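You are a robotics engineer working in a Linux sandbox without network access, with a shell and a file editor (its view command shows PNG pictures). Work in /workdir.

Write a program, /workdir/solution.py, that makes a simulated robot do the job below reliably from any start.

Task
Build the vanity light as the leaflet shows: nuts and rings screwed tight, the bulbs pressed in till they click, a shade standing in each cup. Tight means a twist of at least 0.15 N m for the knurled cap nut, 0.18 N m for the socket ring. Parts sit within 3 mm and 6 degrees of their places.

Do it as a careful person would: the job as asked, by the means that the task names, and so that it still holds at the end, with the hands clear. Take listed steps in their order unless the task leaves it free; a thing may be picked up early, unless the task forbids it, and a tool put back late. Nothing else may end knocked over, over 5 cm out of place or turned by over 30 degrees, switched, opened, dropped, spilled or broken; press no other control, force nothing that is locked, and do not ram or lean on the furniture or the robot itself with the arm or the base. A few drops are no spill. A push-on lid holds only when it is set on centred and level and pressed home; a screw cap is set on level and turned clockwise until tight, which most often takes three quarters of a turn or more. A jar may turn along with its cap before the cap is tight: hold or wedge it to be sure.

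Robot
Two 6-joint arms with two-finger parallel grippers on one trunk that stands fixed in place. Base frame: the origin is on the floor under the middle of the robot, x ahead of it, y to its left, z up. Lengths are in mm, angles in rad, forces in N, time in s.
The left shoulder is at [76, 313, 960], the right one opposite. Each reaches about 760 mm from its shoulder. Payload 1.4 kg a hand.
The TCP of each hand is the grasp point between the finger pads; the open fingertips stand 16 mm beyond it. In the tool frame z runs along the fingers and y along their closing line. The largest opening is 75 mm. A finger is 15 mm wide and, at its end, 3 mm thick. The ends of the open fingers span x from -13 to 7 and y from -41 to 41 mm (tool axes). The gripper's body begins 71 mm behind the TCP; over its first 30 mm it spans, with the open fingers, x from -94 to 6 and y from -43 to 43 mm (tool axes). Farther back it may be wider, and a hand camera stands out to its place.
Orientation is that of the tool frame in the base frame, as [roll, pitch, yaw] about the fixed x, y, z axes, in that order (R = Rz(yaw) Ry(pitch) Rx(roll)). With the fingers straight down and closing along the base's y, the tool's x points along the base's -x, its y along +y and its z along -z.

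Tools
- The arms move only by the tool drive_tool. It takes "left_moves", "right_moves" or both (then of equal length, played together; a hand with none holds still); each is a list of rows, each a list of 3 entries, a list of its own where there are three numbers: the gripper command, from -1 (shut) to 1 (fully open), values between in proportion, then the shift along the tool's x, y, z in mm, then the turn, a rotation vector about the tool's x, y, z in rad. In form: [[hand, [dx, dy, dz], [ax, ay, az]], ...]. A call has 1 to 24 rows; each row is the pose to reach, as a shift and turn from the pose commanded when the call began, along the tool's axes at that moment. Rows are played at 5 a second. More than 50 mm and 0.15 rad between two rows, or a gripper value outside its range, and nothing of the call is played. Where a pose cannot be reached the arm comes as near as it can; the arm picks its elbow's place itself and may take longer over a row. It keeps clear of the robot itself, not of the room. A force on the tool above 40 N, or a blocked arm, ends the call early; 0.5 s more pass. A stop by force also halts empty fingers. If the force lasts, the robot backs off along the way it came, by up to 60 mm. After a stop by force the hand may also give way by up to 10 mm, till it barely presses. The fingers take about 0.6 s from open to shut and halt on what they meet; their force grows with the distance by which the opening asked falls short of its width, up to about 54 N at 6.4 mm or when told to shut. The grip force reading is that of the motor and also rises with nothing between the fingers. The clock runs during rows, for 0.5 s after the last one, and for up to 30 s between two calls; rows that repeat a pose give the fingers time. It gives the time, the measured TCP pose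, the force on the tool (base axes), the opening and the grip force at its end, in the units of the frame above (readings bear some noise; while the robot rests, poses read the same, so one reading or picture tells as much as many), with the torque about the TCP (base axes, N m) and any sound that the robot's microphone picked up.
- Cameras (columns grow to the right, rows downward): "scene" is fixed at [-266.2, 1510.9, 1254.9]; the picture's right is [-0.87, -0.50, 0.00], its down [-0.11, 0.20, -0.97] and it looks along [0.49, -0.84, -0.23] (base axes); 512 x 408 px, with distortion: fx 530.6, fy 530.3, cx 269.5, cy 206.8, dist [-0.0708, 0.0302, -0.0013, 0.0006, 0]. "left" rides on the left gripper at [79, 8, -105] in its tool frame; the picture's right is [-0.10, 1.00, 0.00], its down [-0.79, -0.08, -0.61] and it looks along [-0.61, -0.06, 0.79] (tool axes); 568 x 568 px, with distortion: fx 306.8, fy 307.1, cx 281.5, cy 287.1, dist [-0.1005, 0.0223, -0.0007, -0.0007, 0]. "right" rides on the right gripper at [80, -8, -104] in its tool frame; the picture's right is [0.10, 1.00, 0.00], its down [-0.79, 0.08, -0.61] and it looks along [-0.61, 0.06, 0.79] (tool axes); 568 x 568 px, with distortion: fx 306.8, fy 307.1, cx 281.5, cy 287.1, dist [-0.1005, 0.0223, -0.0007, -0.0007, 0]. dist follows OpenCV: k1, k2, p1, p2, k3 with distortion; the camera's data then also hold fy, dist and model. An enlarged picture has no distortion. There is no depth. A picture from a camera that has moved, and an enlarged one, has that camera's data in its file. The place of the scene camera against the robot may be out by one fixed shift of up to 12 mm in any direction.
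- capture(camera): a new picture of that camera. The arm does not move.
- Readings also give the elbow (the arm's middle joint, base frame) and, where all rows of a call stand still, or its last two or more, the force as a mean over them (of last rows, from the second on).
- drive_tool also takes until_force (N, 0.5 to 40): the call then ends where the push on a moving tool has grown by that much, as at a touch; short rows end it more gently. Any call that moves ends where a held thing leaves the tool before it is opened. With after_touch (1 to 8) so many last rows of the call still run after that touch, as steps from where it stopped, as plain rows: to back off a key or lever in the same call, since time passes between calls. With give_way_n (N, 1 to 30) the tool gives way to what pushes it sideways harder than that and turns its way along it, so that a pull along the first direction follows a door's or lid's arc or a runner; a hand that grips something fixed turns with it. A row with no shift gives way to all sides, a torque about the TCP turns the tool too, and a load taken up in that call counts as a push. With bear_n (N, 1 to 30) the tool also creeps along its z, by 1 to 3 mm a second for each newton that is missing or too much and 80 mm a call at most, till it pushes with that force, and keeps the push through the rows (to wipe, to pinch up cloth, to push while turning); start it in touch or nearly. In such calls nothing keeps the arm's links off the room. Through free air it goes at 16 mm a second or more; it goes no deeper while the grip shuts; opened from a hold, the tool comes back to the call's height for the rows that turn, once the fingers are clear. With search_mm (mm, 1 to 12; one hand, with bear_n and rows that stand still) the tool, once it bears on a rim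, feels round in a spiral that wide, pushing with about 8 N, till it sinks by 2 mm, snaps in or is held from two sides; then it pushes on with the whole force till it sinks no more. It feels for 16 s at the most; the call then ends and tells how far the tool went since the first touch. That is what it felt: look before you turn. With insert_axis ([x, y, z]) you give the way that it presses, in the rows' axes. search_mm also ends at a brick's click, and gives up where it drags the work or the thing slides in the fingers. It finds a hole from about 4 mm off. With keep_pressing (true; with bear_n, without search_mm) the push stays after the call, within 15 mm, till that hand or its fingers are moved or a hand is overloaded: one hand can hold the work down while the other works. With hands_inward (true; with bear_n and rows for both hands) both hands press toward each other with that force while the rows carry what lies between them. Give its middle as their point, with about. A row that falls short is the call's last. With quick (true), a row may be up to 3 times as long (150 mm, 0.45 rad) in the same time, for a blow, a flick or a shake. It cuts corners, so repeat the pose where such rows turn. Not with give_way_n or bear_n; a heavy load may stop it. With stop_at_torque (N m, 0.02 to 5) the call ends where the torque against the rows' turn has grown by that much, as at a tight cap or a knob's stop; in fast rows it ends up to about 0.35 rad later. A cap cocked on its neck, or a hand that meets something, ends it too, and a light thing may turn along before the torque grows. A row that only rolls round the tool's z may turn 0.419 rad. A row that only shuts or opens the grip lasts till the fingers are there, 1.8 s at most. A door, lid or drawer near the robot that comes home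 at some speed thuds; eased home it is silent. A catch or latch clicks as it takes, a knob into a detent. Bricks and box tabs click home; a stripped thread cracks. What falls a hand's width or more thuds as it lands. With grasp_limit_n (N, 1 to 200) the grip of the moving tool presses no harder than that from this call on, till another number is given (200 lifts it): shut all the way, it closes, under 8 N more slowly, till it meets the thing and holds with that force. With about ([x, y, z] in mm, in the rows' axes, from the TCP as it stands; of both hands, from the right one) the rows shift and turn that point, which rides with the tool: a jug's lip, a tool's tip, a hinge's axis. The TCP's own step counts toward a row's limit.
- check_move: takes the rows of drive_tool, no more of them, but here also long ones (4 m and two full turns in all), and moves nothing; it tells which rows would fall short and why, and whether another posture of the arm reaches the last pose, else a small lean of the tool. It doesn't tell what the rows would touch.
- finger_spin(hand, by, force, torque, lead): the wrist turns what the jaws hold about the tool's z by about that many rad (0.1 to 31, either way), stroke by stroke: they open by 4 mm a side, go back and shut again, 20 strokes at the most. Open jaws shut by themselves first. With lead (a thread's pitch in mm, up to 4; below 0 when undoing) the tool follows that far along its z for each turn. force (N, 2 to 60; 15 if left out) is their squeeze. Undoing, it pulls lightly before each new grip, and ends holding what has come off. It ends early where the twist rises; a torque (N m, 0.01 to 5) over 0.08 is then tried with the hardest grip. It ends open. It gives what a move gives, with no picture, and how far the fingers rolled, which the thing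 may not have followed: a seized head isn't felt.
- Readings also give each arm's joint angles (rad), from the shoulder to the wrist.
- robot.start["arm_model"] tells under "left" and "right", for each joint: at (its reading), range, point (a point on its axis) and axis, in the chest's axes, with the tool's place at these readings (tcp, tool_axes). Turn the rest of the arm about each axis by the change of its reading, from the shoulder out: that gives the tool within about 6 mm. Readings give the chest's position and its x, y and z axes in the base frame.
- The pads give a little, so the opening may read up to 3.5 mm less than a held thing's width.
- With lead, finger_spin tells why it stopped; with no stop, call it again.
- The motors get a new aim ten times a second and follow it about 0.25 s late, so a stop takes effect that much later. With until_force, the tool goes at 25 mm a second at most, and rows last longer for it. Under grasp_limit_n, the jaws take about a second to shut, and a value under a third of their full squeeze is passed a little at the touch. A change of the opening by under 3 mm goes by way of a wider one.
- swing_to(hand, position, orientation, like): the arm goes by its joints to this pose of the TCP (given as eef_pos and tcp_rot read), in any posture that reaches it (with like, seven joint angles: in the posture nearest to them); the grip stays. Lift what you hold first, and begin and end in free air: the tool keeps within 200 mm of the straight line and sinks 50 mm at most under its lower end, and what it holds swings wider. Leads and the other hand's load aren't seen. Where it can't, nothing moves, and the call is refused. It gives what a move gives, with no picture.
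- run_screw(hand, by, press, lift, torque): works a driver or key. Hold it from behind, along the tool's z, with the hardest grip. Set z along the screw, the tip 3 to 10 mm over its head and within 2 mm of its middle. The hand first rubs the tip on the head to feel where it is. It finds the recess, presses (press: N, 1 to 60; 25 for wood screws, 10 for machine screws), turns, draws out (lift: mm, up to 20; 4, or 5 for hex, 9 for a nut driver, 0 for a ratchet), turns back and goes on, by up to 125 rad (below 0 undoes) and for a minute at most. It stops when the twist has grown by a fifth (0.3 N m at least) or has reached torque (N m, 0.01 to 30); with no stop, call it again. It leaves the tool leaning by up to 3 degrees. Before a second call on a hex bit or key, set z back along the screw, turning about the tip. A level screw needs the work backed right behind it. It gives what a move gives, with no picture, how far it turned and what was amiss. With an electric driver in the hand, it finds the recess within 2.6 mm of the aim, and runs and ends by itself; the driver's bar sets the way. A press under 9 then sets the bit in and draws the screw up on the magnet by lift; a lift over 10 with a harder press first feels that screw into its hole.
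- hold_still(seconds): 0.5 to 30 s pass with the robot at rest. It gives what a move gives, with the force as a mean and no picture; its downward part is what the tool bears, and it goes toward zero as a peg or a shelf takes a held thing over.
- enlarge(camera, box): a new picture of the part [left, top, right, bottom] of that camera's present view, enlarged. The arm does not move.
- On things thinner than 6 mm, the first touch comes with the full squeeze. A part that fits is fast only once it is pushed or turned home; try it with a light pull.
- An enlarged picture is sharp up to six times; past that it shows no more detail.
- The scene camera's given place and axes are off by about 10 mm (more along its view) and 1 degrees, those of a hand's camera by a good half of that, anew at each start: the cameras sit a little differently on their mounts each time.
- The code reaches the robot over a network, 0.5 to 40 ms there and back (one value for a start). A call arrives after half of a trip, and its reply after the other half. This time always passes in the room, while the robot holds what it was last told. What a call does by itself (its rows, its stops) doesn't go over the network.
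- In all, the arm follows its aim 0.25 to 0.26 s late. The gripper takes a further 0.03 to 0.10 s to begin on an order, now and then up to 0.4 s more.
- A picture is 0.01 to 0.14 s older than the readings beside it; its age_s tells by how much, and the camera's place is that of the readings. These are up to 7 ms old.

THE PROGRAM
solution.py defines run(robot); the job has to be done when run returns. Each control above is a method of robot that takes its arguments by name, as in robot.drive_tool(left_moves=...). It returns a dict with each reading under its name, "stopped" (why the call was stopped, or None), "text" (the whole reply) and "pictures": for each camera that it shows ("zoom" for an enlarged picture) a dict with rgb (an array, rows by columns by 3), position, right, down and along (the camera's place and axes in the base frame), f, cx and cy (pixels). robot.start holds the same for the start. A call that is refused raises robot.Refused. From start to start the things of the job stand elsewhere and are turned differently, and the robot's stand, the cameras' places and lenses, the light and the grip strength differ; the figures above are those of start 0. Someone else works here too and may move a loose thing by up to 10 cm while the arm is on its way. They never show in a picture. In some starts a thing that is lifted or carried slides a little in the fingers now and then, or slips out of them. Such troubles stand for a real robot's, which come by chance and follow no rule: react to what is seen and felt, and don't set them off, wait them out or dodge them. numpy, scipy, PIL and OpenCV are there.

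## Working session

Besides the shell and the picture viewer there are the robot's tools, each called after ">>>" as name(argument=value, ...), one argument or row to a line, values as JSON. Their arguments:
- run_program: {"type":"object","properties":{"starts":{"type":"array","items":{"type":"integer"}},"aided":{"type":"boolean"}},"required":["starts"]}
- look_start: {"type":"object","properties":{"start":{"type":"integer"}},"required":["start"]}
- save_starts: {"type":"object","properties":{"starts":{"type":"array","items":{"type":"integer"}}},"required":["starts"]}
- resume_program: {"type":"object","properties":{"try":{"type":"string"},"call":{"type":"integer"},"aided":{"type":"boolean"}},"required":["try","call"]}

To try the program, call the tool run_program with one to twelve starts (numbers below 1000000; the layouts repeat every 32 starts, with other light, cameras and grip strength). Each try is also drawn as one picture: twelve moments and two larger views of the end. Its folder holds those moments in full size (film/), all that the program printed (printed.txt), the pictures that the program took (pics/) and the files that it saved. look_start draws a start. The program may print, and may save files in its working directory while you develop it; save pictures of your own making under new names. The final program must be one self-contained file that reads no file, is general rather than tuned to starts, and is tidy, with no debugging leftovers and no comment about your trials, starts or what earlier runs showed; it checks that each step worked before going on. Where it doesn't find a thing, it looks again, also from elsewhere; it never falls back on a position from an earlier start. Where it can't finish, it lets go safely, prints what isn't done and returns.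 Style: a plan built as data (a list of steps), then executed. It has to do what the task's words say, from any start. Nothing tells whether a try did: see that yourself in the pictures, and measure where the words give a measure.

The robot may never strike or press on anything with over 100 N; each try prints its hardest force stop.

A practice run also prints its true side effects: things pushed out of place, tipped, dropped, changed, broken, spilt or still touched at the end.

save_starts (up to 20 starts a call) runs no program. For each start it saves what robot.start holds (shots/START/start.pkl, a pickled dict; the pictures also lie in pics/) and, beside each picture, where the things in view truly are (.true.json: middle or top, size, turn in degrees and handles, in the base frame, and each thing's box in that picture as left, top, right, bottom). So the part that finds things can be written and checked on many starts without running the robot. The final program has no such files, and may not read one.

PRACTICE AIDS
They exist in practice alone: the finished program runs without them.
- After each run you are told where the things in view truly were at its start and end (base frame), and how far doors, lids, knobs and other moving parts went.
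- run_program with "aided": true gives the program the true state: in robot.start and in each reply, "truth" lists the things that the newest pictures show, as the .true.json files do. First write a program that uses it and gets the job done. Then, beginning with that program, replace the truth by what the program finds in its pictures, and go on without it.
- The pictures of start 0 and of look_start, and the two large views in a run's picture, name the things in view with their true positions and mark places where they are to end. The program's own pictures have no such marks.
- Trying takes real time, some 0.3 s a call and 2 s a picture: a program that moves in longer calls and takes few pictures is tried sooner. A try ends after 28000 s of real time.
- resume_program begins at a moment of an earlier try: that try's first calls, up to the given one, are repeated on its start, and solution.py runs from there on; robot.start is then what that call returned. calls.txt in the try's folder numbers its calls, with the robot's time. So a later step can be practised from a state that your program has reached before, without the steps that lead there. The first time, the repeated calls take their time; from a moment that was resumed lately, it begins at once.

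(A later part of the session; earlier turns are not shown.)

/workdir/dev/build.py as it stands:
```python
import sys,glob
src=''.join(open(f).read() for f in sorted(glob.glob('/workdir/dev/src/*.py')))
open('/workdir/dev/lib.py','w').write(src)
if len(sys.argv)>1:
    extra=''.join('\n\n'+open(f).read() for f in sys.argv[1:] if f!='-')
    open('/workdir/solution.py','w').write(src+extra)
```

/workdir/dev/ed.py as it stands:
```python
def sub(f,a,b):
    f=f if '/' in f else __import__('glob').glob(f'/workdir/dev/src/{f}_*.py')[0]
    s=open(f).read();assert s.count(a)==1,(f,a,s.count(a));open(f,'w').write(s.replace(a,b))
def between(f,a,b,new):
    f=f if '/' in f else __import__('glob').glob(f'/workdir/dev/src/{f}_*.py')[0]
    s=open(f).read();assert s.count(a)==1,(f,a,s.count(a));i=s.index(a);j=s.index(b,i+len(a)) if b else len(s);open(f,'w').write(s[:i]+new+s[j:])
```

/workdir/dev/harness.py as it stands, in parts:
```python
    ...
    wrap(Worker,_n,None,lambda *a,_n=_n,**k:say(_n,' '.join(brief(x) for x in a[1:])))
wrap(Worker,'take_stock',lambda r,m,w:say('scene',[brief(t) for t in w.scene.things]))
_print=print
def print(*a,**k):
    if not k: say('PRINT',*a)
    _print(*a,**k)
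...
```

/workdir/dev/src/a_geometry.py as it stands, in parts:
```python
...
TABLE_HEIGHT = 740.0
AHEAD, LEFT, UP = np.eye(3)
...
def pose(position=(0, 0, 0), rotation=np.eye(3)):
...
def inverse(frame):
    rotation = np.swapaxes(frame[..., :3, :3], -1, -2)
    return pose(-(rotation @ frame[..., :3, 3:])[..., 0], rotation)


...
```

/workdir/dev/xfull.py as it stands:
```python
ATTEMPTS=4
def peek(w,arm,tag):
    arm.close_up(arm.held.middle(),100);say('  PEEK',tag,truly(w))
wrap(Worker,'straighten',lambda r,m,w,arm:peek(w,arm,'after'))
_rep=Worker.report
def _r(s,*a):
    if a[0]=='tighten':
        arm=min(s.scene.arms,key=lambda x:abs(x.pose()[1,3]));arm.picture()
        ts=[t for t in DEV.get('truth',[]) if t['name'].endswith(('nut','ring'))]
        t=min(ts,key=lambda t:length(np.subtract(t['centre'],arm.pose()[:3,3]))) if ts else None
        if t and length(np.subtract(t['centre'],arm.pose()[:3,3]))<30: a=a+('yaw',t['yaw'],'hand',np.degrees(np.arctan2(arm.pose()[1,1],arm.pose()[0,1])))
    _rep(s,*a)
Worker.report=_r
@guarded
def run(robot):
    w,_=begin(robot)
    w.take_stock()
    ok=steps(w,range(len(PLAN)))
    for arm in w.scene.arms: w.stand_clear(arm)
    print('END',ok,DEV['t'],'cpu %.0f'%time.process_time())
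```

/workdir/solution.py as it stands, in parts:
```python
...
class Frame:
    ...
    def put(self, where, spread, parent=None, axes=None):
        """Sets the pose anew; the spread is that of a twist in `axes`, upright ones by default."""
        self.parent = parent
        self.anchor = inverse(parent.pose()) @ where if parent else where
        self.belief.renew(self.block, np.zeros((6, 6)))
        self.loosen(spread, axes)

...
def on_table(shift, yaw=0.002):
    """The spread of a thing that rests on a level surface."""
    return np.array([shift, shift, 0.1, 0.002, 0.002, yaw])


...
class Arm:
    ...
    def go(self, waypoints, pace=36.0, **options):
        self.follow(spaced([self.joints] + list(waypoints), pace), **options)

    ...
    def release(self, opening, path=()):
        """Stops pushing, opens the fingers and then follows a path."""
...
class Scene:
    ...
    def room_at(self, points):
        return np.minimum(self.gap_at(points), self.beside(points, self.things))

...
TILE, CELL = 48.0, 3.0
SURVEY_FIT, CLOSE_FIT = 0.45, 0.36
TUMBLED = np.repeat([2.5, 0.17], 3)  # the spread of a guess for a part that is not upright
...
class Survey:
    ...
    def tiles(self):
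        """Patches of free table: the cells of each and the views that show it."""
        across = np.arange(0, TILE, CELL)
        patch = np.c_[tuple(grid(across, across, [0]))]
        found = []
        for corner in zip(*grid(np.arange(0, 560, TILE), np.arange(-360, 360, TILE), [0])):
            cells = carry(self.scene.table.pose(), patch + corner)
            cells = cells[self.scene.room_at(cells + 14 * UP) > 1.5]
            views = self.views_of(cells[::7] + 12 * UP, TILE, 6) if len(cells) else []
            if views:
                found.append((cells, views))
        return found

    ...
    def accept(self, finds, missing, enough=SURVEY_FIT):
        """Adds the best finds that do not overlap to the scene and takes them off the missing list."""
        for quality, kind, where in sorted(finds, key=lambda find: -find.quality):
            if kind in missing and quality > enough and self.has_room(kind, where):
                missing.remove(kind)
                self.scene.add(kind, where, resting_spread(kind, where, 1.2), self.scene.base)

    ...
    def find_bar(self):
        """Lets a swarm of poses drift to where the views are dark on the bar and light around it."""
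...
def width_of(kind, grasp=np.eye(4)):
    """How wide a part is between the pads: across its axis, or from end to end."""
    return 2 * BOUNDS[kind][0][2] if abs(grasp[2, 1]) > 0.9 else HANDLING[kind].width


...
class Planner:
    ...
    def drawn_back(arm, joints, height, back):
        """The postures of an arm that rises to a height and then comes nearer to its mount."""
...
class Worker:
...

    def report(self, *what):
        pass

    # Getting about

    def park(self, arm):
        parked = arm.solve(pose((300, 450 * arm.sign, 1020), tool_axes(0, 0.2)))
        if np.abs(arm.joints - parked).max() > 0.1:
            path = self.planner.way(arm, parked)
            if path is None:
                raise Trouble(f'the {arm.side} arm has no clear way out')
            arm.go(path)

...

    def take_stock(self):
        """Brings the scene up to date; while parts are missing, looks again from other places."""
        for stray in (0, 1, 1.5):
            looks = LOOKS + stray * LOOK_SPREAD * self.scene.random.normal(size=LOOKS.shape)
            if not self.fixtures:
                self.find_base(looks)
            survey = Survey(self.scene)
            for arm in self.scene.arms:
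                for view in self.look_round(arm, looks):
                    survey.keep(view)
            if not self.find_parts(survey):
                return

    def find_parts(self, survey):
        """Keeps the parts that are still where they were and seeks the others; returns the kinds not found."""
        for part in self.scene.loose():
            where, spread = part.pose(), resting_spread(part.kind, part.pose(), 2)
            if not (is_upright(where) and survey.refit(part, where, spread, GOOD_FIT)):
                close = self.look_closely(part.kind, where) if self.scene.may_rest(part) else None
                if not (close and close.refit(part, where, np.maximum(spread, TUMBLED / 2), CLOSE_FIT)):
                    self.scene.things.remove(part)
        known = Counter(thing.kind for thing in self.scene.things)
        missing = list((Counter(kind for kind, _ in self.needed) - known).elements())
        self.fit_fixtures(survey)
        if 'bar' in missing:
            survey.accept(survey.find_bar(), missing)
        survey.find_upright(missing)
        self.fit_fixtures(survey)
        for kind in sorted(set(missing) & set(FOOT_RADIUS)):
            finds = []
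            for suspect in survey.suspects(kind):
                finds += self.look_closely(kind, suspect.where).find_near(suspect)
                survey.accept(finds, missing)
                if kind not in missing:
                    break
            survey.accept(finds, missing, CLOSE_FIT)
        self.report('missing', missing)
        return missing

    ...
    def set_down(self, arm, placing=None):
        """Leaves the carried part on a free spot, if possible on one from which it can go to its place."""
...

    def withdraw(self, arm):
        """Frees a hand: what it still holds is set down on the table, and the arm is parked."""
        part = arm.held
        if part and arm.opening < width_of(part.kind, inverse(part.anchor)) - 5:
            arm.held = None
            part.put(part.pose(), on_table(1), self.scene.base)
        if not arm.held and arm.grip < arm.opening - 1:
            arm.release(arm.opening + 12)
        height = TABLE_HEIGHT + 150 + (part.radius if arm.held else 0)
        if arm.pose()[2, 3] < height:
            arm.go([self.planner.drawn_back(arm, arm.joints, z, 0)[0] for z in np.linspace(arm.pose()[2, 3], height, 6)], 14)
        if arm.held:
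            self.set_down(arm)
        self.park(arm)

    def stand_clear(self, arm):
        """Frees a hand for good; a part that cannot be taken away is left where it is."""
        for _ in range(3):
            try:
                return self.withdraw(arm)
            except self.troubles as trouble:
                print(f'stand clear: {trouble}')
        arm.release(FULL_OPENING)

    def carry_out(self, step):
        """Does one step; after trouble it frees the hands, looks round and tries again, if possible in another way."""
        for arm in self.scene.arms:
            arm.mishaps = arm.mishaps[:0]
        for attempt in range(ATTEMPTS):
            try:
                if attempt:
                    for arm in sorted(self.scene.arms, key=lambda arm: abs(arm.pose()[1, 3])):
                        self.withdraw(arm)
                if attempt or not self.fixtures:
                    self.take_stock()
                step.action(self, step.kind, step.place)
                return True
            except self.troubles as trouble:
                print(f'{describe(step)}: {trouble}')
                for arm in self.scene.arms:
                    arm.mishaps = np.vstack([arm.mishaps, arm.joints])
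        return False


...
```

```bash
cd /workdir/dev; cp -r src src_v8; cat > _e.py <<'E'
from ed import *
sub('g',"SURVEY_FIT, CLOSE_FIT = 0.45, 0.36","BAR_FIT, SURVEY_FIT, CLOSE_FIT = 0.52, 0.45, 0.36\nREACH = 745.0")
sub('g','''"""Patches of free table: the cells of each and the views that show it."""''','''"""Patches of free table within reach: the cells of each and the views that show it."""''')
sub('g','''            cells = cells[self.scene.room_at(cells + 14 * UP) > 1.5]
''','''            near = cdist(cells[:, :2], [arm.mount.pose()[:2, 3] for arm in self.scene.arms]).min(1) < REACH
            cells = cells[near & (self.scene.room_at(cells + 14 * UP) > 1.5)]
''')
sub('i',"survey.accept(survey.find_bar(), missing)","survey.accept(survey.find_bar(), missing, BAR_FIT)")
sub('i','''    def take_stock(self):
        """Brings the scene up to date; while parts are missing, looks again from other places."""''','''    def take_stock(self, kind=None):
        """Brings the scene up to date; while a part (of this kind) is missing, looks again from other places."""''')
sub('i','''            if not self.find_parts(survey):
                return
''','''            if not any(kind in (None, missing) for missing in self.find_parts(survey)):
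                return
''')
sub('j',"self.take_stock()","self.take_stock(step.kind)")
between('j','    def withdraw(self, arm):','    def stand_clear','''    def rise(self, arm):
        height = TABLE_HEIGHT + 150 + (arm.held.radius if arm.held else 0)
        if arm.pose()[2, 3] < height:
            arm.go([self.planner.drawn_back(arm, arm.joints, z, 0)[0] for z in np.linspace(arm.pose()[2, 3], height, 6)], 14)

    def lifts(self, arm):
        """Whether the part in a hand is still there and comes up with it."""
        with suppress(Trouble):
            if arm.opening > width_of(arm.held.kind, inverse(arm.held.anchor)) - 5:
                self.rise(arm)
                return True
        return False

    def withdraw(self, arm):
        """Frees a hand and parks it; what it holds is set down on the table, or left where it sticks."""
        if arm.held and not self.lifts(arm):
            part, arm.held = arm.held, None
            part.put(part.pose(), on_table(1), self.scene.base)
        if arm.held:
            self.set_down(arm)
        elif arm.grip < arm.opening - 1:
            arm.release(arm.opening + 12)
        self.rise(arm)
        self.park(arm)

''')
E
python3 _e.py; cat > tidy.py <<'E'
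import re,glob
src=''.join(open(f).read() for f in sorted(glob.glob('/workdir/dev/src/*.py')))
src=src.replace("    def report(self, *what):\n        pass\n\n","")
src=''.join(l for l in src.splitlines(True) if 'self.report(' not in l)
open('/workdir/solution.py','w').write(src)
compile(src,'s','exec');print(len(src.splitlines()),'lines; long:',sum(len(l)>130 for l in src.splitlines()))
E
python3 tidy.py; cat src/a_geometry.py | head -40; python3 build.py harness.py x13.py
```

```text
2274 lines; long: 10
"""Builds the three-lamp vanity light.

The hand cameras find the parts by the outlines of their known shapes. One
Kalman filter holds the poses of all things together with the errors of both
arms, so every picture also calibrates the robot. The job itself is the list
PLAN at the end. Lengths are in mm, angles in rad, forces in N.
"""
from collections import Counter, namedtuple
from contextlib import suppress
from itertools import permutations, product

import cv2
import numpy as np
from scipy.spatial import ConvexHull
from scipy.spatial.distance import cdist
from scipy.spatial.transform import Rotation

cv2.setNumThreads(1)

TABLE_HEIGHT = 740.0
AHEAD, LEFT, UP = np.eye(3)


class Trouble(Exception):
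    """A step did not go as planned; it may work when tried again."""


class Slip(Trouble):
    """What the fingers held has moved in them or left them."""


# --------------------------------------------------------------------------
# Poses and twists
# --------------------------------------------------------------------------

def turn(vector):
    """Rotation matrices of rotation vectors."""
    vector = np.array(vector, float)
    matrices = Rotation.from_rotvec(vector.reshape(-1, 3)).as_matrix()
    return matrices.reshape(vector.shape[:-1] + (3, 3))
```

```bash
cd /workdir/dev; sed -i 's/^ATTEMPTS=4$//' xfull.py; python3 build.py harness.py xfull.py; cd tmp; python3 -c "
exec(open('/workdir/solution.py').read());print(ATTEMPTS)"; cat ../sm; free -m; df -h /workdir | tail -1
```

```text
5
#!/bin/bash
# usage: sm run : short summary of every start
for d in /workdir/runs/$(printf %03d $1)_start*; do echo "== $(basename $d)"; grep -E "PRINT|Error|FALLEN|FOUND|TRUTH \[.+\]|missing \[.+\]|REFUSED|blocked|force on|out of reach|thud|crack" $d/log.txt | sed 's/\[ */[/g; s/  */ /g' | cut -c1-${W:-150}; awk '/dragged/{d++} / enter /{e++} END{print " enters",e,"drags",d}' $d/log.txt; done
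               total        used        free      shared  buff/cache   available
Mem:            3984         427        3449          13         368        3557
Swap:              0           0           0
/dev/vda        252G   11G   71G  14% /
```

>>> run_program(
  starts=[96,97,98,99,100,101,102,103,104,105],
  aided=true,
)

```text
start 96: the program ran to its end; ended at 372 s after 203 calls; force stops 0; side effects: none; picture: runs/037_start96/film.png
truly, at the start (base frame, mm): cover bar middle [380.0, 45.0, 744.0], turned -90.0 degrees; stem sleeve middle [364.0, 270.0, 750.0], turned -100.0 degrees; shade cup middle [435.0, 274.0, 748.0], turned -89.0 degrees; opal shade middle [520.0, -196.0, 782.0], turned -145.0 degrees; stem sleeve middle [461.0, 131.0, 750.0], turned -12.0 degrees; shade cup middle [561.0, 300.0, 748.0], turned 107.0 degrees; opal shade middle [383.0, -212.0, 782.0], turned 157.0 degrees; stem sleeve middle [522.0, 231.0, 750.0], turned 3.0 degrees; shade cup middle [727.0, 310.0, 748.0], turned -179.0 degrees; opal shade middle [490.0, -286.0, 782.0], turned 73.0 degrees; knurled cap nut middle [447.0, 49.0, 749.0], turned -113.0 degrees; knurled cap nut middle [394.0, -282.0, 749.0], turned -144.0 degrees; socket ring middle [608.0, -263.0, 753.0], turned 114.0 degrees; capsule bulb middle [548.0, -29.0, 766.0], turned -46.0 degrees; socket ring middle [487.0, -93.0, 753.0], turned -99.0 degrees; capsule bulb middle [474.0, -24.0, 766.0], turned 168.0 degrees
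truly, at the end (base frame, mm): cover bar middle [342.0, 17.0, 744.0], turned -88.0 degrees; stem sleeve middle [364.0, 270.0, 750.0], turned -100.0 degrees; shade cup middle [435.0, 274.0, 748.0], turned -89.0 degrees; opal shade middle [520.0, -196.0, 782.0], turned -145.0 degrees; stem sleeve middle [461.0, 131.0, 750.0], turned -12.0 degrees; shade cup middle [561.0, 300.0, 748.0], turned 107.0 degrees; opal shade middle [383.0, -212.0, 782.0], turned 157.0 degrees; stem sleeve middle [522.0, 231.0, 750.0], turned 3.0 degrees; shade cup middle [727.0, 310.0, 748.0], turned -179.0 degrees; opal shade middle [490.0, -286.0, 782.0], turned 73.0 degrees; knurled cap nut middle [447.0, 49.0, 749.0], turned -113.0 degrees; knurled cap nut middle [394.0, -282.0, 749.0], turned -144.0 degrees; socket ring middle [608.0, -263.0, 753.0], turned 114.0 degrees; capsule bulb middle [548.0, -29.0, 766.0], turned -46.0 degrees; socket ring middle [487.0, -93.0, 753.0], turned -99.0 degrees; capsule bulb middle [474.0, -24.0, 766.0], turned 168.0 degrees
put on the bar at +0 mm: the left hand lost its hold
 ~~~~~~~~~~~^^^^^^^^^
  File "solution.py", line 2251, in carry_out
    self.take_stock(step.kind)
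    ~~~~~~~~~~~~~~~^^^^^^^^^^^
  File "solution.py", line 2332, in g
    if after: after(r,m,*a,**k)
              ~~~~~^^^^^^^^^^^^
TypeError: <lambda>() takes 3 positional arguments but 4 were given

start 97: the program ran to its end; ended at 960 s after 422 calls; force stops 0; side effects: none; picture: runs/037_start97/film.png
truly, at the start (base frame, mm): cover bar middle [272.0, 16.0, 744.0], turned -90.0 degrees; stem sleeve middle [303.0, 248.0, 750.0], turned -79.0 degrees; shade cup middle [349.0, 80.0, 748.0], turned 5.0 degrees; opal shade middle [266.0, -196.0, 782.0], turned -173.0 degrees; stem sleeve middle [354.0, 321.0, 750.0], turned 68.0 degrees; shade cup middle [432.0, 359.0, 748.0], turned 128.0 degrees; opal shade middle [471.0, -213.0, 782.0], turned -65.0 degrees; stem sleeve middle [512.0, 359.0, 750.0], turned 170.0 degrees; shade cup middle [621.0, 361.0, 748.0], turned 26.0 degrees; knurled cap nut middle [362.0, 203.0, 749.0], turned 1.0 degrees; knurled cap nut middle [346.0, -48.0, 749.0], turned -6.0 degrees; socket ring middle [433.0, 41.0, 753.0], turned -122.0 degrees; capsule bulb middle [237.0, 226.0, 766.0], turned 110.0 degrees; socket ring middle [411.0, -35.0, 753.0], turned 119.0 degrees; capsule bulb middle [247.0, 287.0, 766.0], turned -65.0 degrees; socket ring middle [366.0, -215.0, 753.0], turned -77.0 degrees
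truly, at the end (base frame, mm): cover bar middle [491.0, 70.0, 774.0], turned -90.0 degrees; stem sleeve middle [490.0, -40.0, 789.0], turned -131.0 degrees; shade cup middle [345.0, 25.0, 748.0], turned 31.0 degrees; opal shade middle [266.0, -196.0, 782.0], turned -173.0 degrees; stem sleeve middle [490.0, 180.0, 789.0], turned 87.0 degrees; shade cup middle [489.0, 180.0, 807.0], turned 108.0 degrees; opal shade middle [471.0, -213.0, 782.0], turned -65.0 degrees; stem sleeve middle [490.0, 71.0, 789.0], turned 138.0 degrees; shade cup middle [489.0, 70.0, 807.0], turned -4.0 degrees; opal shade middle [708.0, -204.0, 782.0], turned -106.0 degrees; knurled cap nut middle [490.0, 15.0, 788.0], turned -64.0 degrees; knurled cap nut middle [490.0, 125.0, 788.0], turned 32.0 degrees; socket ring middle [433.0, 41.0, 753.0], turned -122.0 degrees; capsule bulb middle [237.0, 226.0, 766.0], turned 110.0 degrees; socket ring middle [411.0, -35.0, 753.0], turned 119.0 degrees; capsule bulb middle [247.0, 287.0, 766.0], turned -65.0 degrees
put on the cup at +110 mm: the right hand lost its hold
 ~~~~~~~~~~~^^^^^^^^^
  File "solution.py", line 2251, in carry_out
    self.take_stock(step.kind)
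    ~~~~~~~~~~~~~~~^^^^^^^^^^^
  File "solution.py", line 2332, in g
    if after: after(r,m,*a,**k)
              ~~~~~^^^^^^^^^^^^
TypeError: <lambda>() takes 3 positional arguments but 4 were given

start 98: the program ran to its end; ended at 735 s after 292 calls; force stops 0; side effects: none; picture: runs/037_start98/film.png
truly, at the start (base frame, mm): cover bar middle [311.0, -72.0, 744.0], turned -90.0 degrees; stem sleeve middle [464.0, 122.0, 750.0], turned -61.0 degrees; shade cup middle [336.0, 181.0, 748.0], turned -73.0 degrees; opal shade middle [354.0, -361.0, 782.0], turned 110.0 degrees; stem sleeve middle [423.0, 180.0, 750.0], turned 51.0 degrees; shade cup middle [490.0, 229.0, 748.0], turned 176.0 degrees; opal shade middle [405.0, -282.0, 782.0], turned 171.0 degrees; stem sleeve middle [397.0, -34.0, 750.0], turned -32.0 degrees; shade cup middle [557.0, 145.0, 748.0], turned -96.0 degrees; opal shade middle [692.0, -353.0, 782.0], turned 151.0 degrees; knurled cap nut middle [379.0, 59.0, 749.0], turned 126.0 degrees; knurled cap nut middle [510.0, -293.0, 749.0], turned 124.0 degrees; socket ring middle [455.0, -187.0, 753.0], turned 102.0 degrees; capsule bulb middle [344.0, -298.0, 766.0], turned -115.0 degrees; socket ring middle [390.0, -199.0, 753.0], turned -172.0 degrees; capsule bulb middle [297.0, -300.0, 766.0], turned -137.0 degrees
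truly, at the end (base frame, mm): cover bar middle [541.0, -80.0, 774.0], turned -90.0 degrees; stem sleeve middle [396.0, 105.0, 750.0], turned -62.0 degrees; shade cup middle [336.0, 181.0, 748.0], turned -73.0 degrees; opal shade middle [354.0, -361.0, 782.0], turned 110.0 degrees; stem sleeve middle [423.0, 180.0, 750.0], turned 51.0 degrees; shade cup middle [490.0, 229.0, 748.0], turned 176.0 degrees; opal shade middle [405.0, -282.0, 782.0], turned 171.0 degrees; stem sleeve middle [397.0, -34.0, 750.0], turned -32.0 degrees; shade cup middle [557.0, 145.0, 748.0], turned -96.0 degrees; opal shade middle [692.0, -353.0, 782.0], turned 151.0 degrees; knurled cap nut middle [540.0, -135.0, 788.0], turned 62.0 degrees; knurled cap nut middle [540.0, -25.0, 788.0], turned 143.0 degrees; socket ring middle [455.0, -187.0, 753.0], turned 102.0 degrees; capsule bulb middle [344.0, -298.0, 766.0], turned -115.0 degrees; socket ring middle [390.0, -199.0, 753.0], turned -172.0 degrees; capsule bulb middle [297.0, -300.0, 766.0], turned -137.0 degrees
put on the sleeve at +0 mm: the sleeve is not where it should be
 ~~~~~~~~~~~^^^^^^^^^
  File "solution.py", line 2251, in carry_out
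    self.take_stock(step.kind)
    ~~~~~~~~~~~~~~~^^^^^^^^^^^
  File "solution.py", line 2332, in g
    if after: after(r,m,*a,**k)
              ~~~~~^^^^^^^^^^^^
TypeError: <lambda>() takes 3 positional arguments but 4 were given

start 99: the program ran to its end; ended at 270 s after 136 calls; force stops 2, the hardest at 49 N; side effects: none; picture: runs/037_start99/film.png
truly, at the start (base frame, mm): cover bar middle [368.0, 14.0, 744.0], turned -87.0 degrees; stem sleeve middle [503.0, 117.0, 750.0], turned 64.0 degrees; shade cup middle [401.0, 312.0, 748.0], turned -80.0 degrees; opal shade middle [368.0, -206.0, 782.0], turned -130.0 degrees; stem sleeve middle [442.0, 121.0, 750.0], turned 5.0 degrees; shade cup middle [506.0, 192.0, 748.0], turned -146.0 degrees; opal shade middle [473.0, -256.0, 782.0], turned 137.0 degrees; stem sleeve middle [555.0, 266.0, 750.0], turned 162.0 degrees; shade cup middle [685.0, 299.0, 748.0], turned -140.0 degrees; opal shade middle [587.0, -258.0, 782.0], turned 42.0 degrees; knurled cap nut middle [530.0, -20.0, 749.0], turned 139.0 degrees; knurled cap nut middle [671.0, -292.0, 749.0], turned -147.0 degrees; socket ring middle [443.0, -62.0, 753.0], turned -29.0 degrees; capsule bulb middle [632.0, -77.0, 766.0], turned -83.0 degrees; socket ring middle [546.0, -177.0, 753.0], turned 168.0 degrees; capsule bulb middle [430.0, -188.0, 766.0], turned 149.0 degrees
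truly, at the end (base frame, mm): cover bar middle [368.0, 14.0, 744.0], turned -87.0 degrees; stem sleeve middle [503.0, 117.0, 750.0], turned 64.0 degrees; shade cup middle [401.0, 312.0, 748.0], turned -80.0 degrees; opal shade middle [368.0, -206.0, 782.0], turned -130.0 degrees; stem sleeve middle [442.0, 121.0, 750.0], turned 5.0 degrees; shade cup middle [506.0, 192.0, 748.0], turned -146.0 degrees; opal shade middle [473.0, -256.0, 782.0], turned 137.0 degrees; stem sleeve middle [555.0, 266.0, 750.0], turned 162.0 degrees; shade cup middle [685.0, 299.0, 748.0], turned -140.0 degrees; opal shade middle [587.0, -258.0, 782.0], turned 42.0 degrees; knurled cap nut middle [530.0, -20.0, 749.0], turned 139.0 degrees; knurled cap nut middle [671.0, -292.0, 749.0], turned -147.0 degrees; socket ring middle [443.0, -62.0, 753.0], turned -29.0 degrees; capsule bulb middle [635.0, -93.0, 748.0], turned -169.0 degrees; socket ring middle [546.0, -177.0, 753.0], turned 168.0 degrees; capsule bulb middle [430.0, -188.0, 766.0], turned 149.0 degrees
make room: the right arm was stopped: stopped in row 6 (right hand): the force on the tool passed its limit at 44 N (the readings are from after the stop); the commanded pose is now the measured one
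 ~~~~~~~~~~~^^^^^^^^^
  File "solution.py", line 2251, in carry_out
    self.take_stock(step.kind)
    ~~~~~~~~~~~~~~~^^^^^^^^^^^
  File "solution.py", line 2332, in g
    if after: after(r,m,*a,**k)
              ~~~~~^^^^^^^^^^^^
TypeError: <lambda>() takes 3 positional arguments but 4 were given

start 100: the program ran to its end; ended at 1718 s after 779 calls; force stops 0; side effects: none; picture: runs/037_start100/film.png
truly, at the start (base frame, mm): cover bar middle [328.0, -80.0, 744.0], turned -90.0 degrees; stem sleeve middle [399.0, 144.0, 750.0], turned -128.0 degrees; shade cup middle [321.0, 211.0, 748.0], turned -86.0 degrees; opal shade middle [421.0, -349.0, 782.0], turned 131.0 degrees; stem sleeve middle [412.0, 45.0, 750.0], turned 160.0 degrees; shade cup middle [455.0, 210.0, 748.0], turned -91.0 degrees; opal shade middle [501.0, -326.0, 782.0], turned -1.0 degrees; stem sleeve middle [342.0, 139.0, 750.0], turned -11.0 degrees; shade cup middle [561.0, 164.0, 748.0], turned -91.0 degrees; opal shade middle [697.0, -382.0, 782.0], turned 169.0 degrees; knurled cap nut middle [628.0, 177.0, 749.0], turned 168.0 degrees; knurled cap nut middle [347.0, -315.0, 749.0], turned 80.0 degrees; socket ring middle [437.0, -199.0, 753.0], turned -118.0 degrees; capsule bulb middle [561.0, -294.0, 766.0], turned 16.0 degrees; socket ring middle [340.0, -379.0, 753.0], turned -149.0 degrees; capsule bulb middle [410.0, -253.0, 766.0], turned 179.0 degrees
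truly, at the end (base frame, mm): cover bar middle [540.0, -79.0, 774.0], turned -90.0 degrees; stem sleeve middle [540.0, -80.0, 789.0], turned -148.0 degrees; shade cup middle [540.0, -190.0, 807.0], turned -127.0 degrees; opal shade middle [539.0, -191.0, 845.0], turned 101.0 degrees; stem sleeve middle [540.0, 30.0, 789.0], turned 160.0 degrees; shade cup middle [541.0, 30.0, 807.0], turned -132.0 degrees; opal shade middle [540.0, -79.0, 845.0], turned 18.0 degrees; stem sleeve middle [540.0, -190.0, 789.0], turned -52.0 degrees; shade cup middle [540.0, -79.0, 807.0], turned -121.0 degrees; opal shade middle [542.0, 31.0, 845.0], turned -151.0 degrees; knurled cap nut middle [540.0, -25.0, 788.0], turned 145.0 degrees; knurled cap nut middle [540.0, -135.0, 788.0], turned 2.0 degrees; socket ring middle [540.0, 30.0, 816.0], turned -103.0 degrees; capsule bulb middle [540.0, -80.0, 848.0], turned 91.0 degrees; socket ring middle [540.0, -190.0, 816.0], turned 149.0 degrees; capsule bulb middle [540.0, -190.0, 848.0], turned -92.0 degrees
END True 1717.9 cpu 98

start 101: the program ran to its end; ended at 310 s after 166 calls; force stops 0; side effects: none; picture: runs/037_start101/film.png
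truly, at the start (base frame, mm): cover bar middle [328.0, -30.0, 744.0], turned -90.0 degrees; stem sleeve middle [340.0, 243.0, 750.0], turned 60.0 degrees; shade cup middle [407.0, 77.0, 748.0], turned 93.0 degrees; opal shade middle [372.0, -275.0, 782.0], turned 19.0 degrees; stem sleeve middle [398.0, 3.0, 750.0], turned 137.0 degrees; shade cup middle [466.0, 178.0, 748.0], turned -87.0 degrees; opal shade middle [504.0, -279.0, 782.0], turned 21.0 degrees; stem sleeve middle [527.0, 251.0, 750.0], turned -5.0 degrees; shade cup middle [741.0, 267.0, 748.0], turned -19.0 degrees; opal shade middle [585.0, -287.0, 782.0], turned 158.0 degrees; knurled cap nut middle [404.0, 179.0, 749.0], turned -76.0 degrees; socket ring middle [461.0, -186.0, 753.0], turned -155.0 degrees; capsule bulb middle [495.0, -133.0, 766.0], turned 144.0 degrees; socket ring middle [413.0, -124.0, 753.0], turned 53.0 degrees; capsule bulb middle [492.0, -43.0, 766.0], turned 60.0 degrees; socket ring middle [289.0, -321.0, 753.0], turned -91.0 degrees
truly, at the end (base frame, mm): cover bar middle [540.0, -31.0, 774.0], turned -90.0 degrees; stem sleeve middle [340.0, 243.0, 750.0], turned 60.0 degrees; shade cup middle [407.0, 77.0, 748.0], turned 93.0 degrees; opal shade middle [372.0, -275.0, 782.0], turned 19.0 degrees; stem sleeve middle [398.0, 3.0, 750.0], turned 137.0 degrees; shade cup middle [466.0, 178.0, 748.0], turned -87.0 degrees; opal shade middle [504.0, -279.0, 782.0], turned 21.0 degrees; stem sleeve middle [527.0, 251.0, 750.0], turned -5.0 degrees; shade cup middle [741.0, 267.0, 748.0], turned -19.0 degrees; opal shade middle [585.0, -287.0, 782.0], turned 158.0 degrees; knurled cap nut middle [404.0, 179.0, 749.0], turned -76.0 degrees; knurled cap nut middle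 [526.0, 24.0, 788.0], turned -40.0 degrees; socket ring middle [461.0, -186.0, 753.0], turned -155.0 degrees; capsule bulb middle [495.0, -133.0, 766.0], turned 144.0 degrees; socket ring middle [413.0, -124.0, 753.0], turned 53.0 degrees; capsule bulb middle [492.0, -43.0, 766.0], turned 60.0 degrees
put on the nut at -55 mm: the nut is not where it should be
 ~~~~~~~~~~~^^^^^^^^^
  File "solution.py", line 2251, in carry_out
    self.take_stock(step.kind)
    ~~~~~~~~~~~~~~~^^^^^^^^^^^
  File "solution.py", line 2332, in g
    if after: after(r,m,*a,**k)
              ~~~~~^^^^^^^^^^^^
TypeError: <lambda>() takes 3 positional arguments but 4 were given

start 102: the program ran to its end; ended at 1819 s after 832 calls; force stops 0; side effects: none; picture: runs/037_start102/film.png
truly, at the start (base frame, mm): cover bar middle [320.0, 18.0, 744.0], turned -92.0 degrees; stem sleeve middle [421.0, 198.0, 750.0], turned 55.0 degrees; shade cup middle [411.0, 294.0, 748.0], turned -81.0 degrees; opal shade middle [334.0, -223.0, 782.0], turned -55.0 degrees; stem sleeve middle [279.0, 282.0, 750.0], turned 109.0 degrees; shade cup middle [689.0, 299.0, 748.0], turned 118.0 degrees; opal shade middle [485.0, -270.0, 782.0], turned -76.0 degrees; stem sleeve middle [486.0, 0.0, 750.0], turned 26.0 degrees; shade cup middle [590.0, 293.0, 748.0], turned -81.0 degrees; opal shade middle [567.0, -254.0, 782.0], turned 15.0 degrees; knurled cap nut middle [402.0, 108.0, 749.0], turned -177.0 degrees; knurled cap nut middle [407.0, -251.0, 749.0], turned -170.0 degrees; socket ring middle [425.0, -204.0, 753.0], turned 2.0 degrees; capsule bulb middle [507.0, 233.0, 766.0], turned 138.0 degrees; socket ring middle [454.0, -105.0, 753.0], turned 84.0 degrees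; capsule bulb middle [326.0, 241.0, 766.0], turned -7.0 degrees
truly, at the end (base frame, mm): cover bar middle [540.0, 20.0, 774.0], turned -90.0 degrees; stem sleeve middle [541.0, 130.0, 789.0], turned 5.0 degrees; shade cup middle [540.0, 130.0, 807.0], turned -161.0 degrees; opal shade middle [541.0, 130.0, 845.0], turned -14.0 degrees; stem sleeve middle [541.0, -90.0, 789.0], turned 69.0 degrees; shade cup middle [539.0, -90.0, 807.0], turned 128.0 degrees; opal shade middle [540.0, -90.0, 845.0], turned -85.0 degrees; stem sleeve middle [540.0, 20.0, 789.0], turned -4.0 degrees; shade cup middle [540.0, 20.0, 807.0], turned -111.0 degrees; opal shade middle [539.0, 19.0, 845.0], turned 37.0 degrees; knurled cap nut middle [540.0, 75.0, 788.0], turned 144.0 degrees; knurled cap nut middle [540.0, -35.0, 788.0], turned 124.0 degrees; socket ring middle [540.0, -90.0, 816.0], turned 76.0 degrees; capsule bulb middle [540.0, -90.0, 848.0], turned -93.0 degrees; capsule bulb middle [540.0, 130.0, 848.0], turned -83.0 degrees
END True 1819.0 cpu 97

start 103: the program ran to its end; ended at 674 s after 310 calls; force stops 0; side effects: none; picture: runs/037_start103/film.png
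truly, at the start (base frame, mm): cover bar middle [362.0, -94.0, 744.0], turned -91.0 degrees; stem sleeve middle [488.0, 120.0, 750.0], turned 16.0 degrees; shade cup middle [483.0, 199.0, 748.0], turned -75.0 degrees; opal shade middle [437.0, -401.0, 782.0], turned -23.0 degrees; stem sleeve middle [538.0, -11.0, 750.0], turned 102.0 degrees; shade cup middle [585.0, 182.0, 748.0], turned 116.0 degrees; opal shade middle [539.0, -348.0, 782.0], turned -103.0 degrees; stem sleeve middle [429.0, -103.0, 750.0], turned -87.0 degrees; shade cup middle [752.0, 201.0, 748.0], turned 22.0 degrees; opal shade middle [452.0, -250.0, 782.0], turned -102.0 degrees; knurled cap nut middle [437.0, 64.0, 749.0], turned -51.0 degrees; knurled cap nut middle [428.0, -312.0, 749.0], turned -113.0 degrees; socket ring middle [433.0, -41.0, 753.0], turned -102.0 degrees; capsule bulb middle [549.0, -166.0, 766.0], turned -112.0 degrees; socket ring middle [352.0, -341.0, 753.0], turned -35.0 degrees; capsule bulb middle [530.0, -102.0, 766.0], turned -112.0 degrees
truly, at the end (base frame, mm): cover bar middle [589.0, -81.0, 774.0], turned -90.0 degrees; stem sleeve middle [488.0, 120.0, 750.0], turned 16.0 degrees; shade cup middle [483.0, 199.0, 748.0], turned -75.0 degrees; opal shade middle [437.0, -401.0, 782.0], turned -23.0 degrees; stem sleeve middle [538.0, -11.0, 750.0], turned 102.0 degrees; shade cup middle [585.0, 182.0, 748.0], turned 116.0 degrees; opal shade middle [539.0, -348.0, 782.0], turned -103.0 degrees; stem sleeve middle [429.0, -103.0, 750.0], turned -87.0 degrees; shade cup middle [752.0, 201.0, 748.0], turned 22.0 degrees; opal shade middle [452.0, -250.0, 782.0], turned -102.0 degrees; knurled cap nut middle [590.0, -25.0, 788.0], turned -80.0 degrees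; knurled cap nut middle [590.0, -135.0, 794.0], turned -122.0 degrees; socket ring middle [433.0, -41.0, 753.0], turned -102.0 degrees; capsule bulb middle [549.0, -166.0, 766.0], turned -112.0 degrees; socket ring middle [352.0, -341.0, 753.0], turned -35.0 degrees; capsule bulb middle [530.0, -102.0, 766.0], turned -112.0 degrees
screw tight the nut at +55 mm: the nut is not where it should be
 ~~~~~~~~~~~^^^^^^^^^
  File "solution.py", line 2251, in carry_out
    self.take_stock(step.kind)
    ~~~~~~~~~~~~~~~^^^^^^^^^^^
  File "solution.py", line 2332, in g
    if after: after(r,m,*a,**k)
              ~~~~~^^^^^^^^^^^^
TypeError: <lambda>() takes 3 positional arguments but 4 were given

start 104: the program ran to its end; ended at 290 s after 152 calls; force stops 0; side effects: none; picture: runs/037_start104/film.png
truly, at the start (base frame, mm): cover bar middle [319.0, -30.0, 744.0], turned -86.0 degrees; stem sleeve middle [511.0, 263.0, 750.0], turned 60.0 degrees; shade cup middle [330.0, 230.0, 748.0], turned 49.0 degrees; opal shade middle [455.0, -335.0, 782.0], turned -35.0 degrees; stem sleeve middle [405.0, 131.0, 750.0], turned -62.0 degrees; shade cup middle [425.0, 254.0, 748.0], turned -152.0 degrees; opal shade middle [308.0, -327.0, 782.0], turned 154.0 degrees; stem sleeve middle [409.0, 69.0, 750.0], turned -72.0 degrees; shade cup middle [636.0, 227.0, 748.0], turned -55.0 degrees; opal shade middle [587.0, -340.0, 782.0], turned -130.0 degrees; knurled cap nut middle [462.0, 185.0, 749.0], turned -70.0 degrees; knurled cap nut middle [386.0, -256.0, 749.0], turned -162.0 degrees; socket ring middle [381.0, -318.0, 753.0], turned -40.0 degrees; capsule bulb middle [475.0, 72.0, 748.0], turned 157.0 degrees; socket ring middle [304.0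, -256.0, 753.0], turned 33.0 degrees; capsule bulb middle [449.0, -141.0, 766.0], turned -162.0 degrees
truly, at the end (base frame, mm): cover bar middle [540.0, -31.0, 774.0], turned -90.0 degrees; stem sleeve middle [511.0, 263.0, 750.0], turned 60.0 degrees; shade cup middle [330.0, 230.0, 748.0], turned 49.0 degrees; opal shade middle [455.0, -335.0, 782.0], turned -35.0 degrees; stem sleeve middle [405.0, 131.0, 750.0], turned -62.0 degrees; shade cup middle [425.0, 254.0, 748.0], turned -152.0 degrees; opal shade middle [308.0, -327.0, 782.0], turned 154.0 degrees; stem sleeve middle [409.0, 69.0, 750.0], turned -72.0 degrees; shade cup middle [636.0, 227.0, 748.0], turned -55.0 degrees; opal shade middle [587.0, -340.0, 782.0], turned -130.0 degrees; knurled cap nut middle [388.0, 175.0, 749.0], turned -53.0 degrees; knurled cap nut middle [386.0, -256.0, 749.0], turned -162.0 degrees; socket ring middle [381.0, -318.0, 753.0], turned -40.0 degrees; capsule bulb middle [475.0, 72.0, 748.0], turned 157.0 degrees; socket ring middle [304.0, -256.0, 753.0], turned 33.0 degrees; capsule bulb middle [449.0, -141.0, 766.0], turned -162.0 degrees
put on the nut at -55 mm: the nut is not where it should be
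 ~~~~~~~~~~~^^^^^^^^^
  File "solution.py", line 2251, in carry_out
    self.take_stock(step.kind)
    ~~~~~~~~~~~~~~~^^^^^^^^^^^
  File "solution.py", line 2332, in g
    if after: after(r,m,*a,**k)
              ~~~~~^^^^^^^^^^^^
TypeError: <lambda>() takes 3 positional arguments but 4 were given

start 105: the program ran to its end; ended at 2026 s after 967 calls; force stops 0; side effects: none; picture: runs/037_start105/film.png
truly, at the start (base frame, mm): cover bar middle [369.0, -19.0, 744.0], turned -88.0 degrees; stem sleeve middle [362.0, 201.0, 750.0], turned 179.0 degrees; shade cup middle [435.0, 238.0, 748.0], turned 87.0 degrees; opal shade middle [489.0, -228.0, 782.0], turned -6.0 degrees; stem sleeve middle [454.0, 146.0, 750.0], turned -116.0 degrees; shade cup middle [523.0, 249.0, 748.0], turned -82.0 degrees; opal shade middle [536.0, -304.0, 782.0], turned 120.0 degrees; stem sleeve middle [447.0, -51.0, 750.0], turned -29.0 degrees; shade cup middle [627.0, 245.0, 748.0], turned 92.0 degrees; opal shade middle [613.0, -264.0, 782.0], turned -86.0 degrees; knurled cap nut middle [433.0, 13.0, 749.0], turned 116.0 degrees; knurled cap nut middle [680.0, -300.0, 749.0], turned -47.0 degrees; socket ring middle [458.0, -308.0, 753.0], turned 3.0 degrees; capsule bulb middle [456.0, 64.0, 766.0], turned -91.0 degrees; socket ring middle [463.0, -155.0, 753.0], turned 8.0 degrees; capsule bulb middle [614.0, 179.0, 766.0], turned -80.0 degrees
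truly, at the end (base frame, mm): cover bar middle [591.0, -31.0, 774.0], turned -90.0 degrees; stem sleeve middle [591.0, -30.0, 789.0], turned 148.0 degrees; shade cup middle [589.0, 80.0, 807.0], turned 17.0 degrees; opal shade middle [589.0, 80.0, 845.0], turned 24.0 degrees; stem sleeve middle [590.0, -140.0, 789.0], turned -157.0 degrees; shade cup middle [590.0, -30.0, 807.0], turned -73.0 degrees; opal shade middle [589.0, -140.0, 845.0], turned 139.0 degrees; stem sleeve middle [590.0, 80.0, 789.0], turned -9.0 degrees; shade cup middle [589.0, -140.0, 807.0], turned 110.0 degrees; opal shade middle [589.0, -30.0, 845.0], turned -67.0 degrees; knurled cap nut middle [590.0, -85.0, 788.0], turned 72.0 degrees; knurled cap nut middle [590.0, 25.0, 788.0], turned -96.0 degrees; socket ring middle [590.0, -140.0, 816.0], turned -43.0 degrees; capsule bulb middle [590.0, -140.0, 848.0], turned -93.0 degrees
END True 2025.5 cpu 99
```

```bash
cd /workdir/dev; sed -i "s/wrap(Worker,'take_stock',lambda r,m,w:/wrap(Worker,'take_stock',lambda r,m,w,*a:/" harness.py; cat tr lg; W=230 ./tr 37 99 'PRINT' 42
```

```text
#!/bin/bash
# usage: tr run start pattern before : lines before each matching PRINT
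grep -av "None [a-z]* joints allow a turn[^|]*$" /workdir/runs/$(printf %03d $1)_start$2/log.txt | grep -av "TROUBLE in" | grep -a -m${5:-9} -B${4:-6} "PRINT.*$3" | sed 's/\[ */[/g; s/  */ /g; s/\. / /g; s/\.\]/]/g; s/, / /g' | cut -c1-${W:-170}
#!/bin/bash
# usage: lg run start from to [grep -v pattern]
awk -v a=${3:-0} -v b=${4:-99999} '($1+0>=a && $1+0<=b && $1 ~ /^[0-9]+$/) || /Error|Trouble/' /workdir/runs/$(printf %03d $1)_start$2/log.txt | grep -v "None [a-z]* joints allow a turn[^|]*$" | grep -Ev "${5:-XXXX}" | sed 's/\[ */[/g; s/  */ /g; s/\. / /g; s/\.\]/]/g; s/, / /g' | cut -c1-${W:-260}
```

```bash
cd /workdir/dev; W=230 ./tr 37 101 'PRINT' 36;  W=200 ./tr 37 103 'PRINT' 26
```

```text
(no output)
```

```bash
cd /workdir/dev; ls ../runs/037_start99 ../runs/037_start101; tail -5 ../runs/037_start99/log.txt | cut -c1-200; grep -c . ../runs/037_start*/log.txt
```

```text
../runs/037_start101:
calls.txt
cp
film
film.png
log.txt
ov
pics
printed.txt
solution.py
sv

../runs/037_start99:
calls.txt
cp
film
film.png
log.txt
ov
pics
printed.txt
solution.py
spin
sv
  File "solution.py", line 2332, in g
    if after: after(r,m,*a,**k)
              ~~~~~^^^^^^^^^^^^
TypeError: <lambda>() takes 3 positional arguments but 4 were given

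../runs/037_start100/log.txt:1078
../runs/037_start101/log.txt:223
../runs/037_start102/log.txt:1137
../runs/037_start103/log.txt:393
../runs/037_start104/log.txt:201
../runs/037_start105/log.txt:1269
../runs/037_start96/log.txt:243
../runs/037_start97/log.txt:574
../runs/037_start98/log.txt:382
../runs/037_start99/log.txt:203
```

```bash
cd /workdir/dev; W=230 ./tr 37 99 'make room' 42 1
```

```text
 25 39.2 mv r 8 at [504 -92 968] asked [-292 477 -562 248 399 886] err [-6 1 1 -0 -5 -3] [1.3 -3.4 -0.9] lag [2 20 -20 15 16 14] F [-4.8 -1.6 -2.4] w 75.20
 26 39.2 see r wide bas0.78
 27 42.9 mv r 13 at [487 -20 938] asked [205 113 -67 -27 -529 -1350] err [1 -1 -7 -14 4 6] [3.3 3.3 3.2] lag [4 22 -12 -1 -15 -17] F [-1.7 -1.7 0.5] w 75.20
 28 42.9 see r wide bas0.74
 29 46.0 mv r 10 at [481 -36 925] asked [-80 -350 712 -658 410 882] err [-4 1 2 -3 3 -1] [1 -1.2 -0.8] lag [-0 -28 11 -12 8 12] F [5.3 2.3 -0.8] w 75.20
 30 46.0 see r wide bas0.76
 31 49.7 mv r 13 at [405 -6 944] asked [159 275 -623 865 -323 -1187] err [-0 -3 2 -1 0 1] [-0.1 -0.2 0.8] lag [5 24 -21 16 -11 -12] F [-5.7 -5.1 -3.1] w 75.20
 32 49.7 see r wide bas0.74
 33 52.2 mv r 7 at [417 -200 952] asked [-417 -386 585 -270 107 712] err [-2 -5 1 -2 -0 -3] [0.5 -0.7 1.3] lag [-2 -22 12 -13 11 14] F [6.9 2.0 2.0] w 75.20
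 34 52.2 see r wide bas0.77
 35 54.4 mv r 5 at [535 -230 946] asked [-98 74 -5 -471 -41 127] err [-0 1 -2 3 3 -1] [-0.2 0.4 -0.1] lag [-4 20 -17 -18 -14 12] F [-6.7 -0.5 -1.5] w 75.20
 36 54.4 see r wide bas0.73
 37 57.8 mv r 12 at [486 -282 964] asked [-135 138 -363 684 345 1242] err [1 -1 2 -0 1 -2] [-0.5 0.6 -0.3] lag [-6 22 -21 15 10 13] F [-6.9 1.2 -2.7] w 75.20
 38 57.8 see r wide bas0.69
 39 60.1 mv r 6 at [526 -207 932] asked [137 67 28 -309 -64 -601] err [4 4 2 -1 -0 2] [-0.7 1.5 -2.6] lag [1 17 11 -14 -11 -13] F [-1.1 -0.6 1.7] w 75.20
 40 60.1 see r wide bas0.78
 40 60.1 BAR [('0.73' array([364. 14. 739]) array([-0. -0. 1]))]
 40 60.1 >> missing [] 
 40 60.1 scene ['base(586,19,740)' 'bar(364,14,739)' 'shade(582,-258,740)' 'shade(364,-205,740)' 'shade(468,-255,740)' 'cup(682,298,739)' 'cup(502,191,739)' 'cup(397,312,739)' 'ring(441,31,740)' 'sleeve(551,266,739)' 'sleeve(438,1
 40 60.1 STEP 0 make room
 40 60.1 CHECKPOINT step 0 cpu 33
 40 60.1 move_aside bulb(628,-77,739)
 40 60.1 >> detour 8.73 0.00 TRUE [42 -97] foot 0 tilt 0 yaw -83 BEL [41.6 -96.6] -0.1
 40 60.1 pick right bulb(628,-77,739) 
 41 92.2 mv r 7 at [620 -78 891] asked [213 105 214 -893 -242 -545] err [1 -2 -5 13 5 4] [-1.5 0.8 0.8] lag [3 23 18 -28 -16 -15] F [-0.8 -0.1 1.7] w 31.50
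 41 92.2 check_around right 
 42 92.2 see r wide bas0.75 cup0.30
 43 94.0 mv r 3 at [621 -82 826] asked [-1 95 91 -192 -5 -5] err [-4 4 3 3 4 -0] [-1.2 -2.5 -4.2] lag [-0 17 10 -18 -15 -11] F [0.8 0.9 2.0] w 31.50
 44 94.0 see r zoom 
 44 94.0 SPIN free before 51 after 51
 45 95.8 mv r 4 at [624 -78 798] asked [6 68 19 -108 -5 -2] err [-0 -2 -1 3 1 -1] [0.2 0.1 1.3] lag [5 23 14 -18 -12 -10] F [0.7 -0.7 3.0] w 31.50
 46 95.8 see r zoom 
 47 97.1 mv r 3 at [623 -79 793] asked [0 12 0 0 0 0] err [-1 -3 0 -1 2 0] [0.8 0 2.1] lag [1 24 -3 1 -2 -0] F [-2.6 -0.9 1.5] w 31.50
 48 98.0 >> grasp [-0.06 -0.04 -0.83 -0.12 -0.07 -0.08] 
 49 99.5 grip r (0 28) 15.20 27.10
 50 101.2 mv r 4 at [623 -80 795] asked [-1 -82 -24 106 1 1] err [-3 74 10 -75 2 -0] [0.5 -1.3 -35.4] lag [-2 -103 -30 86 9 11] F [12.5 5.7 -18.9] w 15.40
 51 101.2 see r zoom bas0.37
 51 101.2 SPIN held before 52 after 52
 51 101.2 set_down right 
 52 124.2 TEXT drive_tool stopped in row 6 (right hand): the force on the tool passed its limit at 44 N (the readings are from after the stop); the commanded pose is now the measured one stops so far: 1 the hardest at 44 N | stopp
 53 124.9 TEXT swing_to None stops so far: 1 the hardest at 44 N
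 54 125.6 TEXT swing_to None stops so far: 1 the hardest at 44 N
 54 125.6 PRINT make room: the right arm was stopped: stopped in row 6 (right hand): the force on the tool passed its limit at 44 N (the readings are from after the stop); the commanded pose is now the measured one
```

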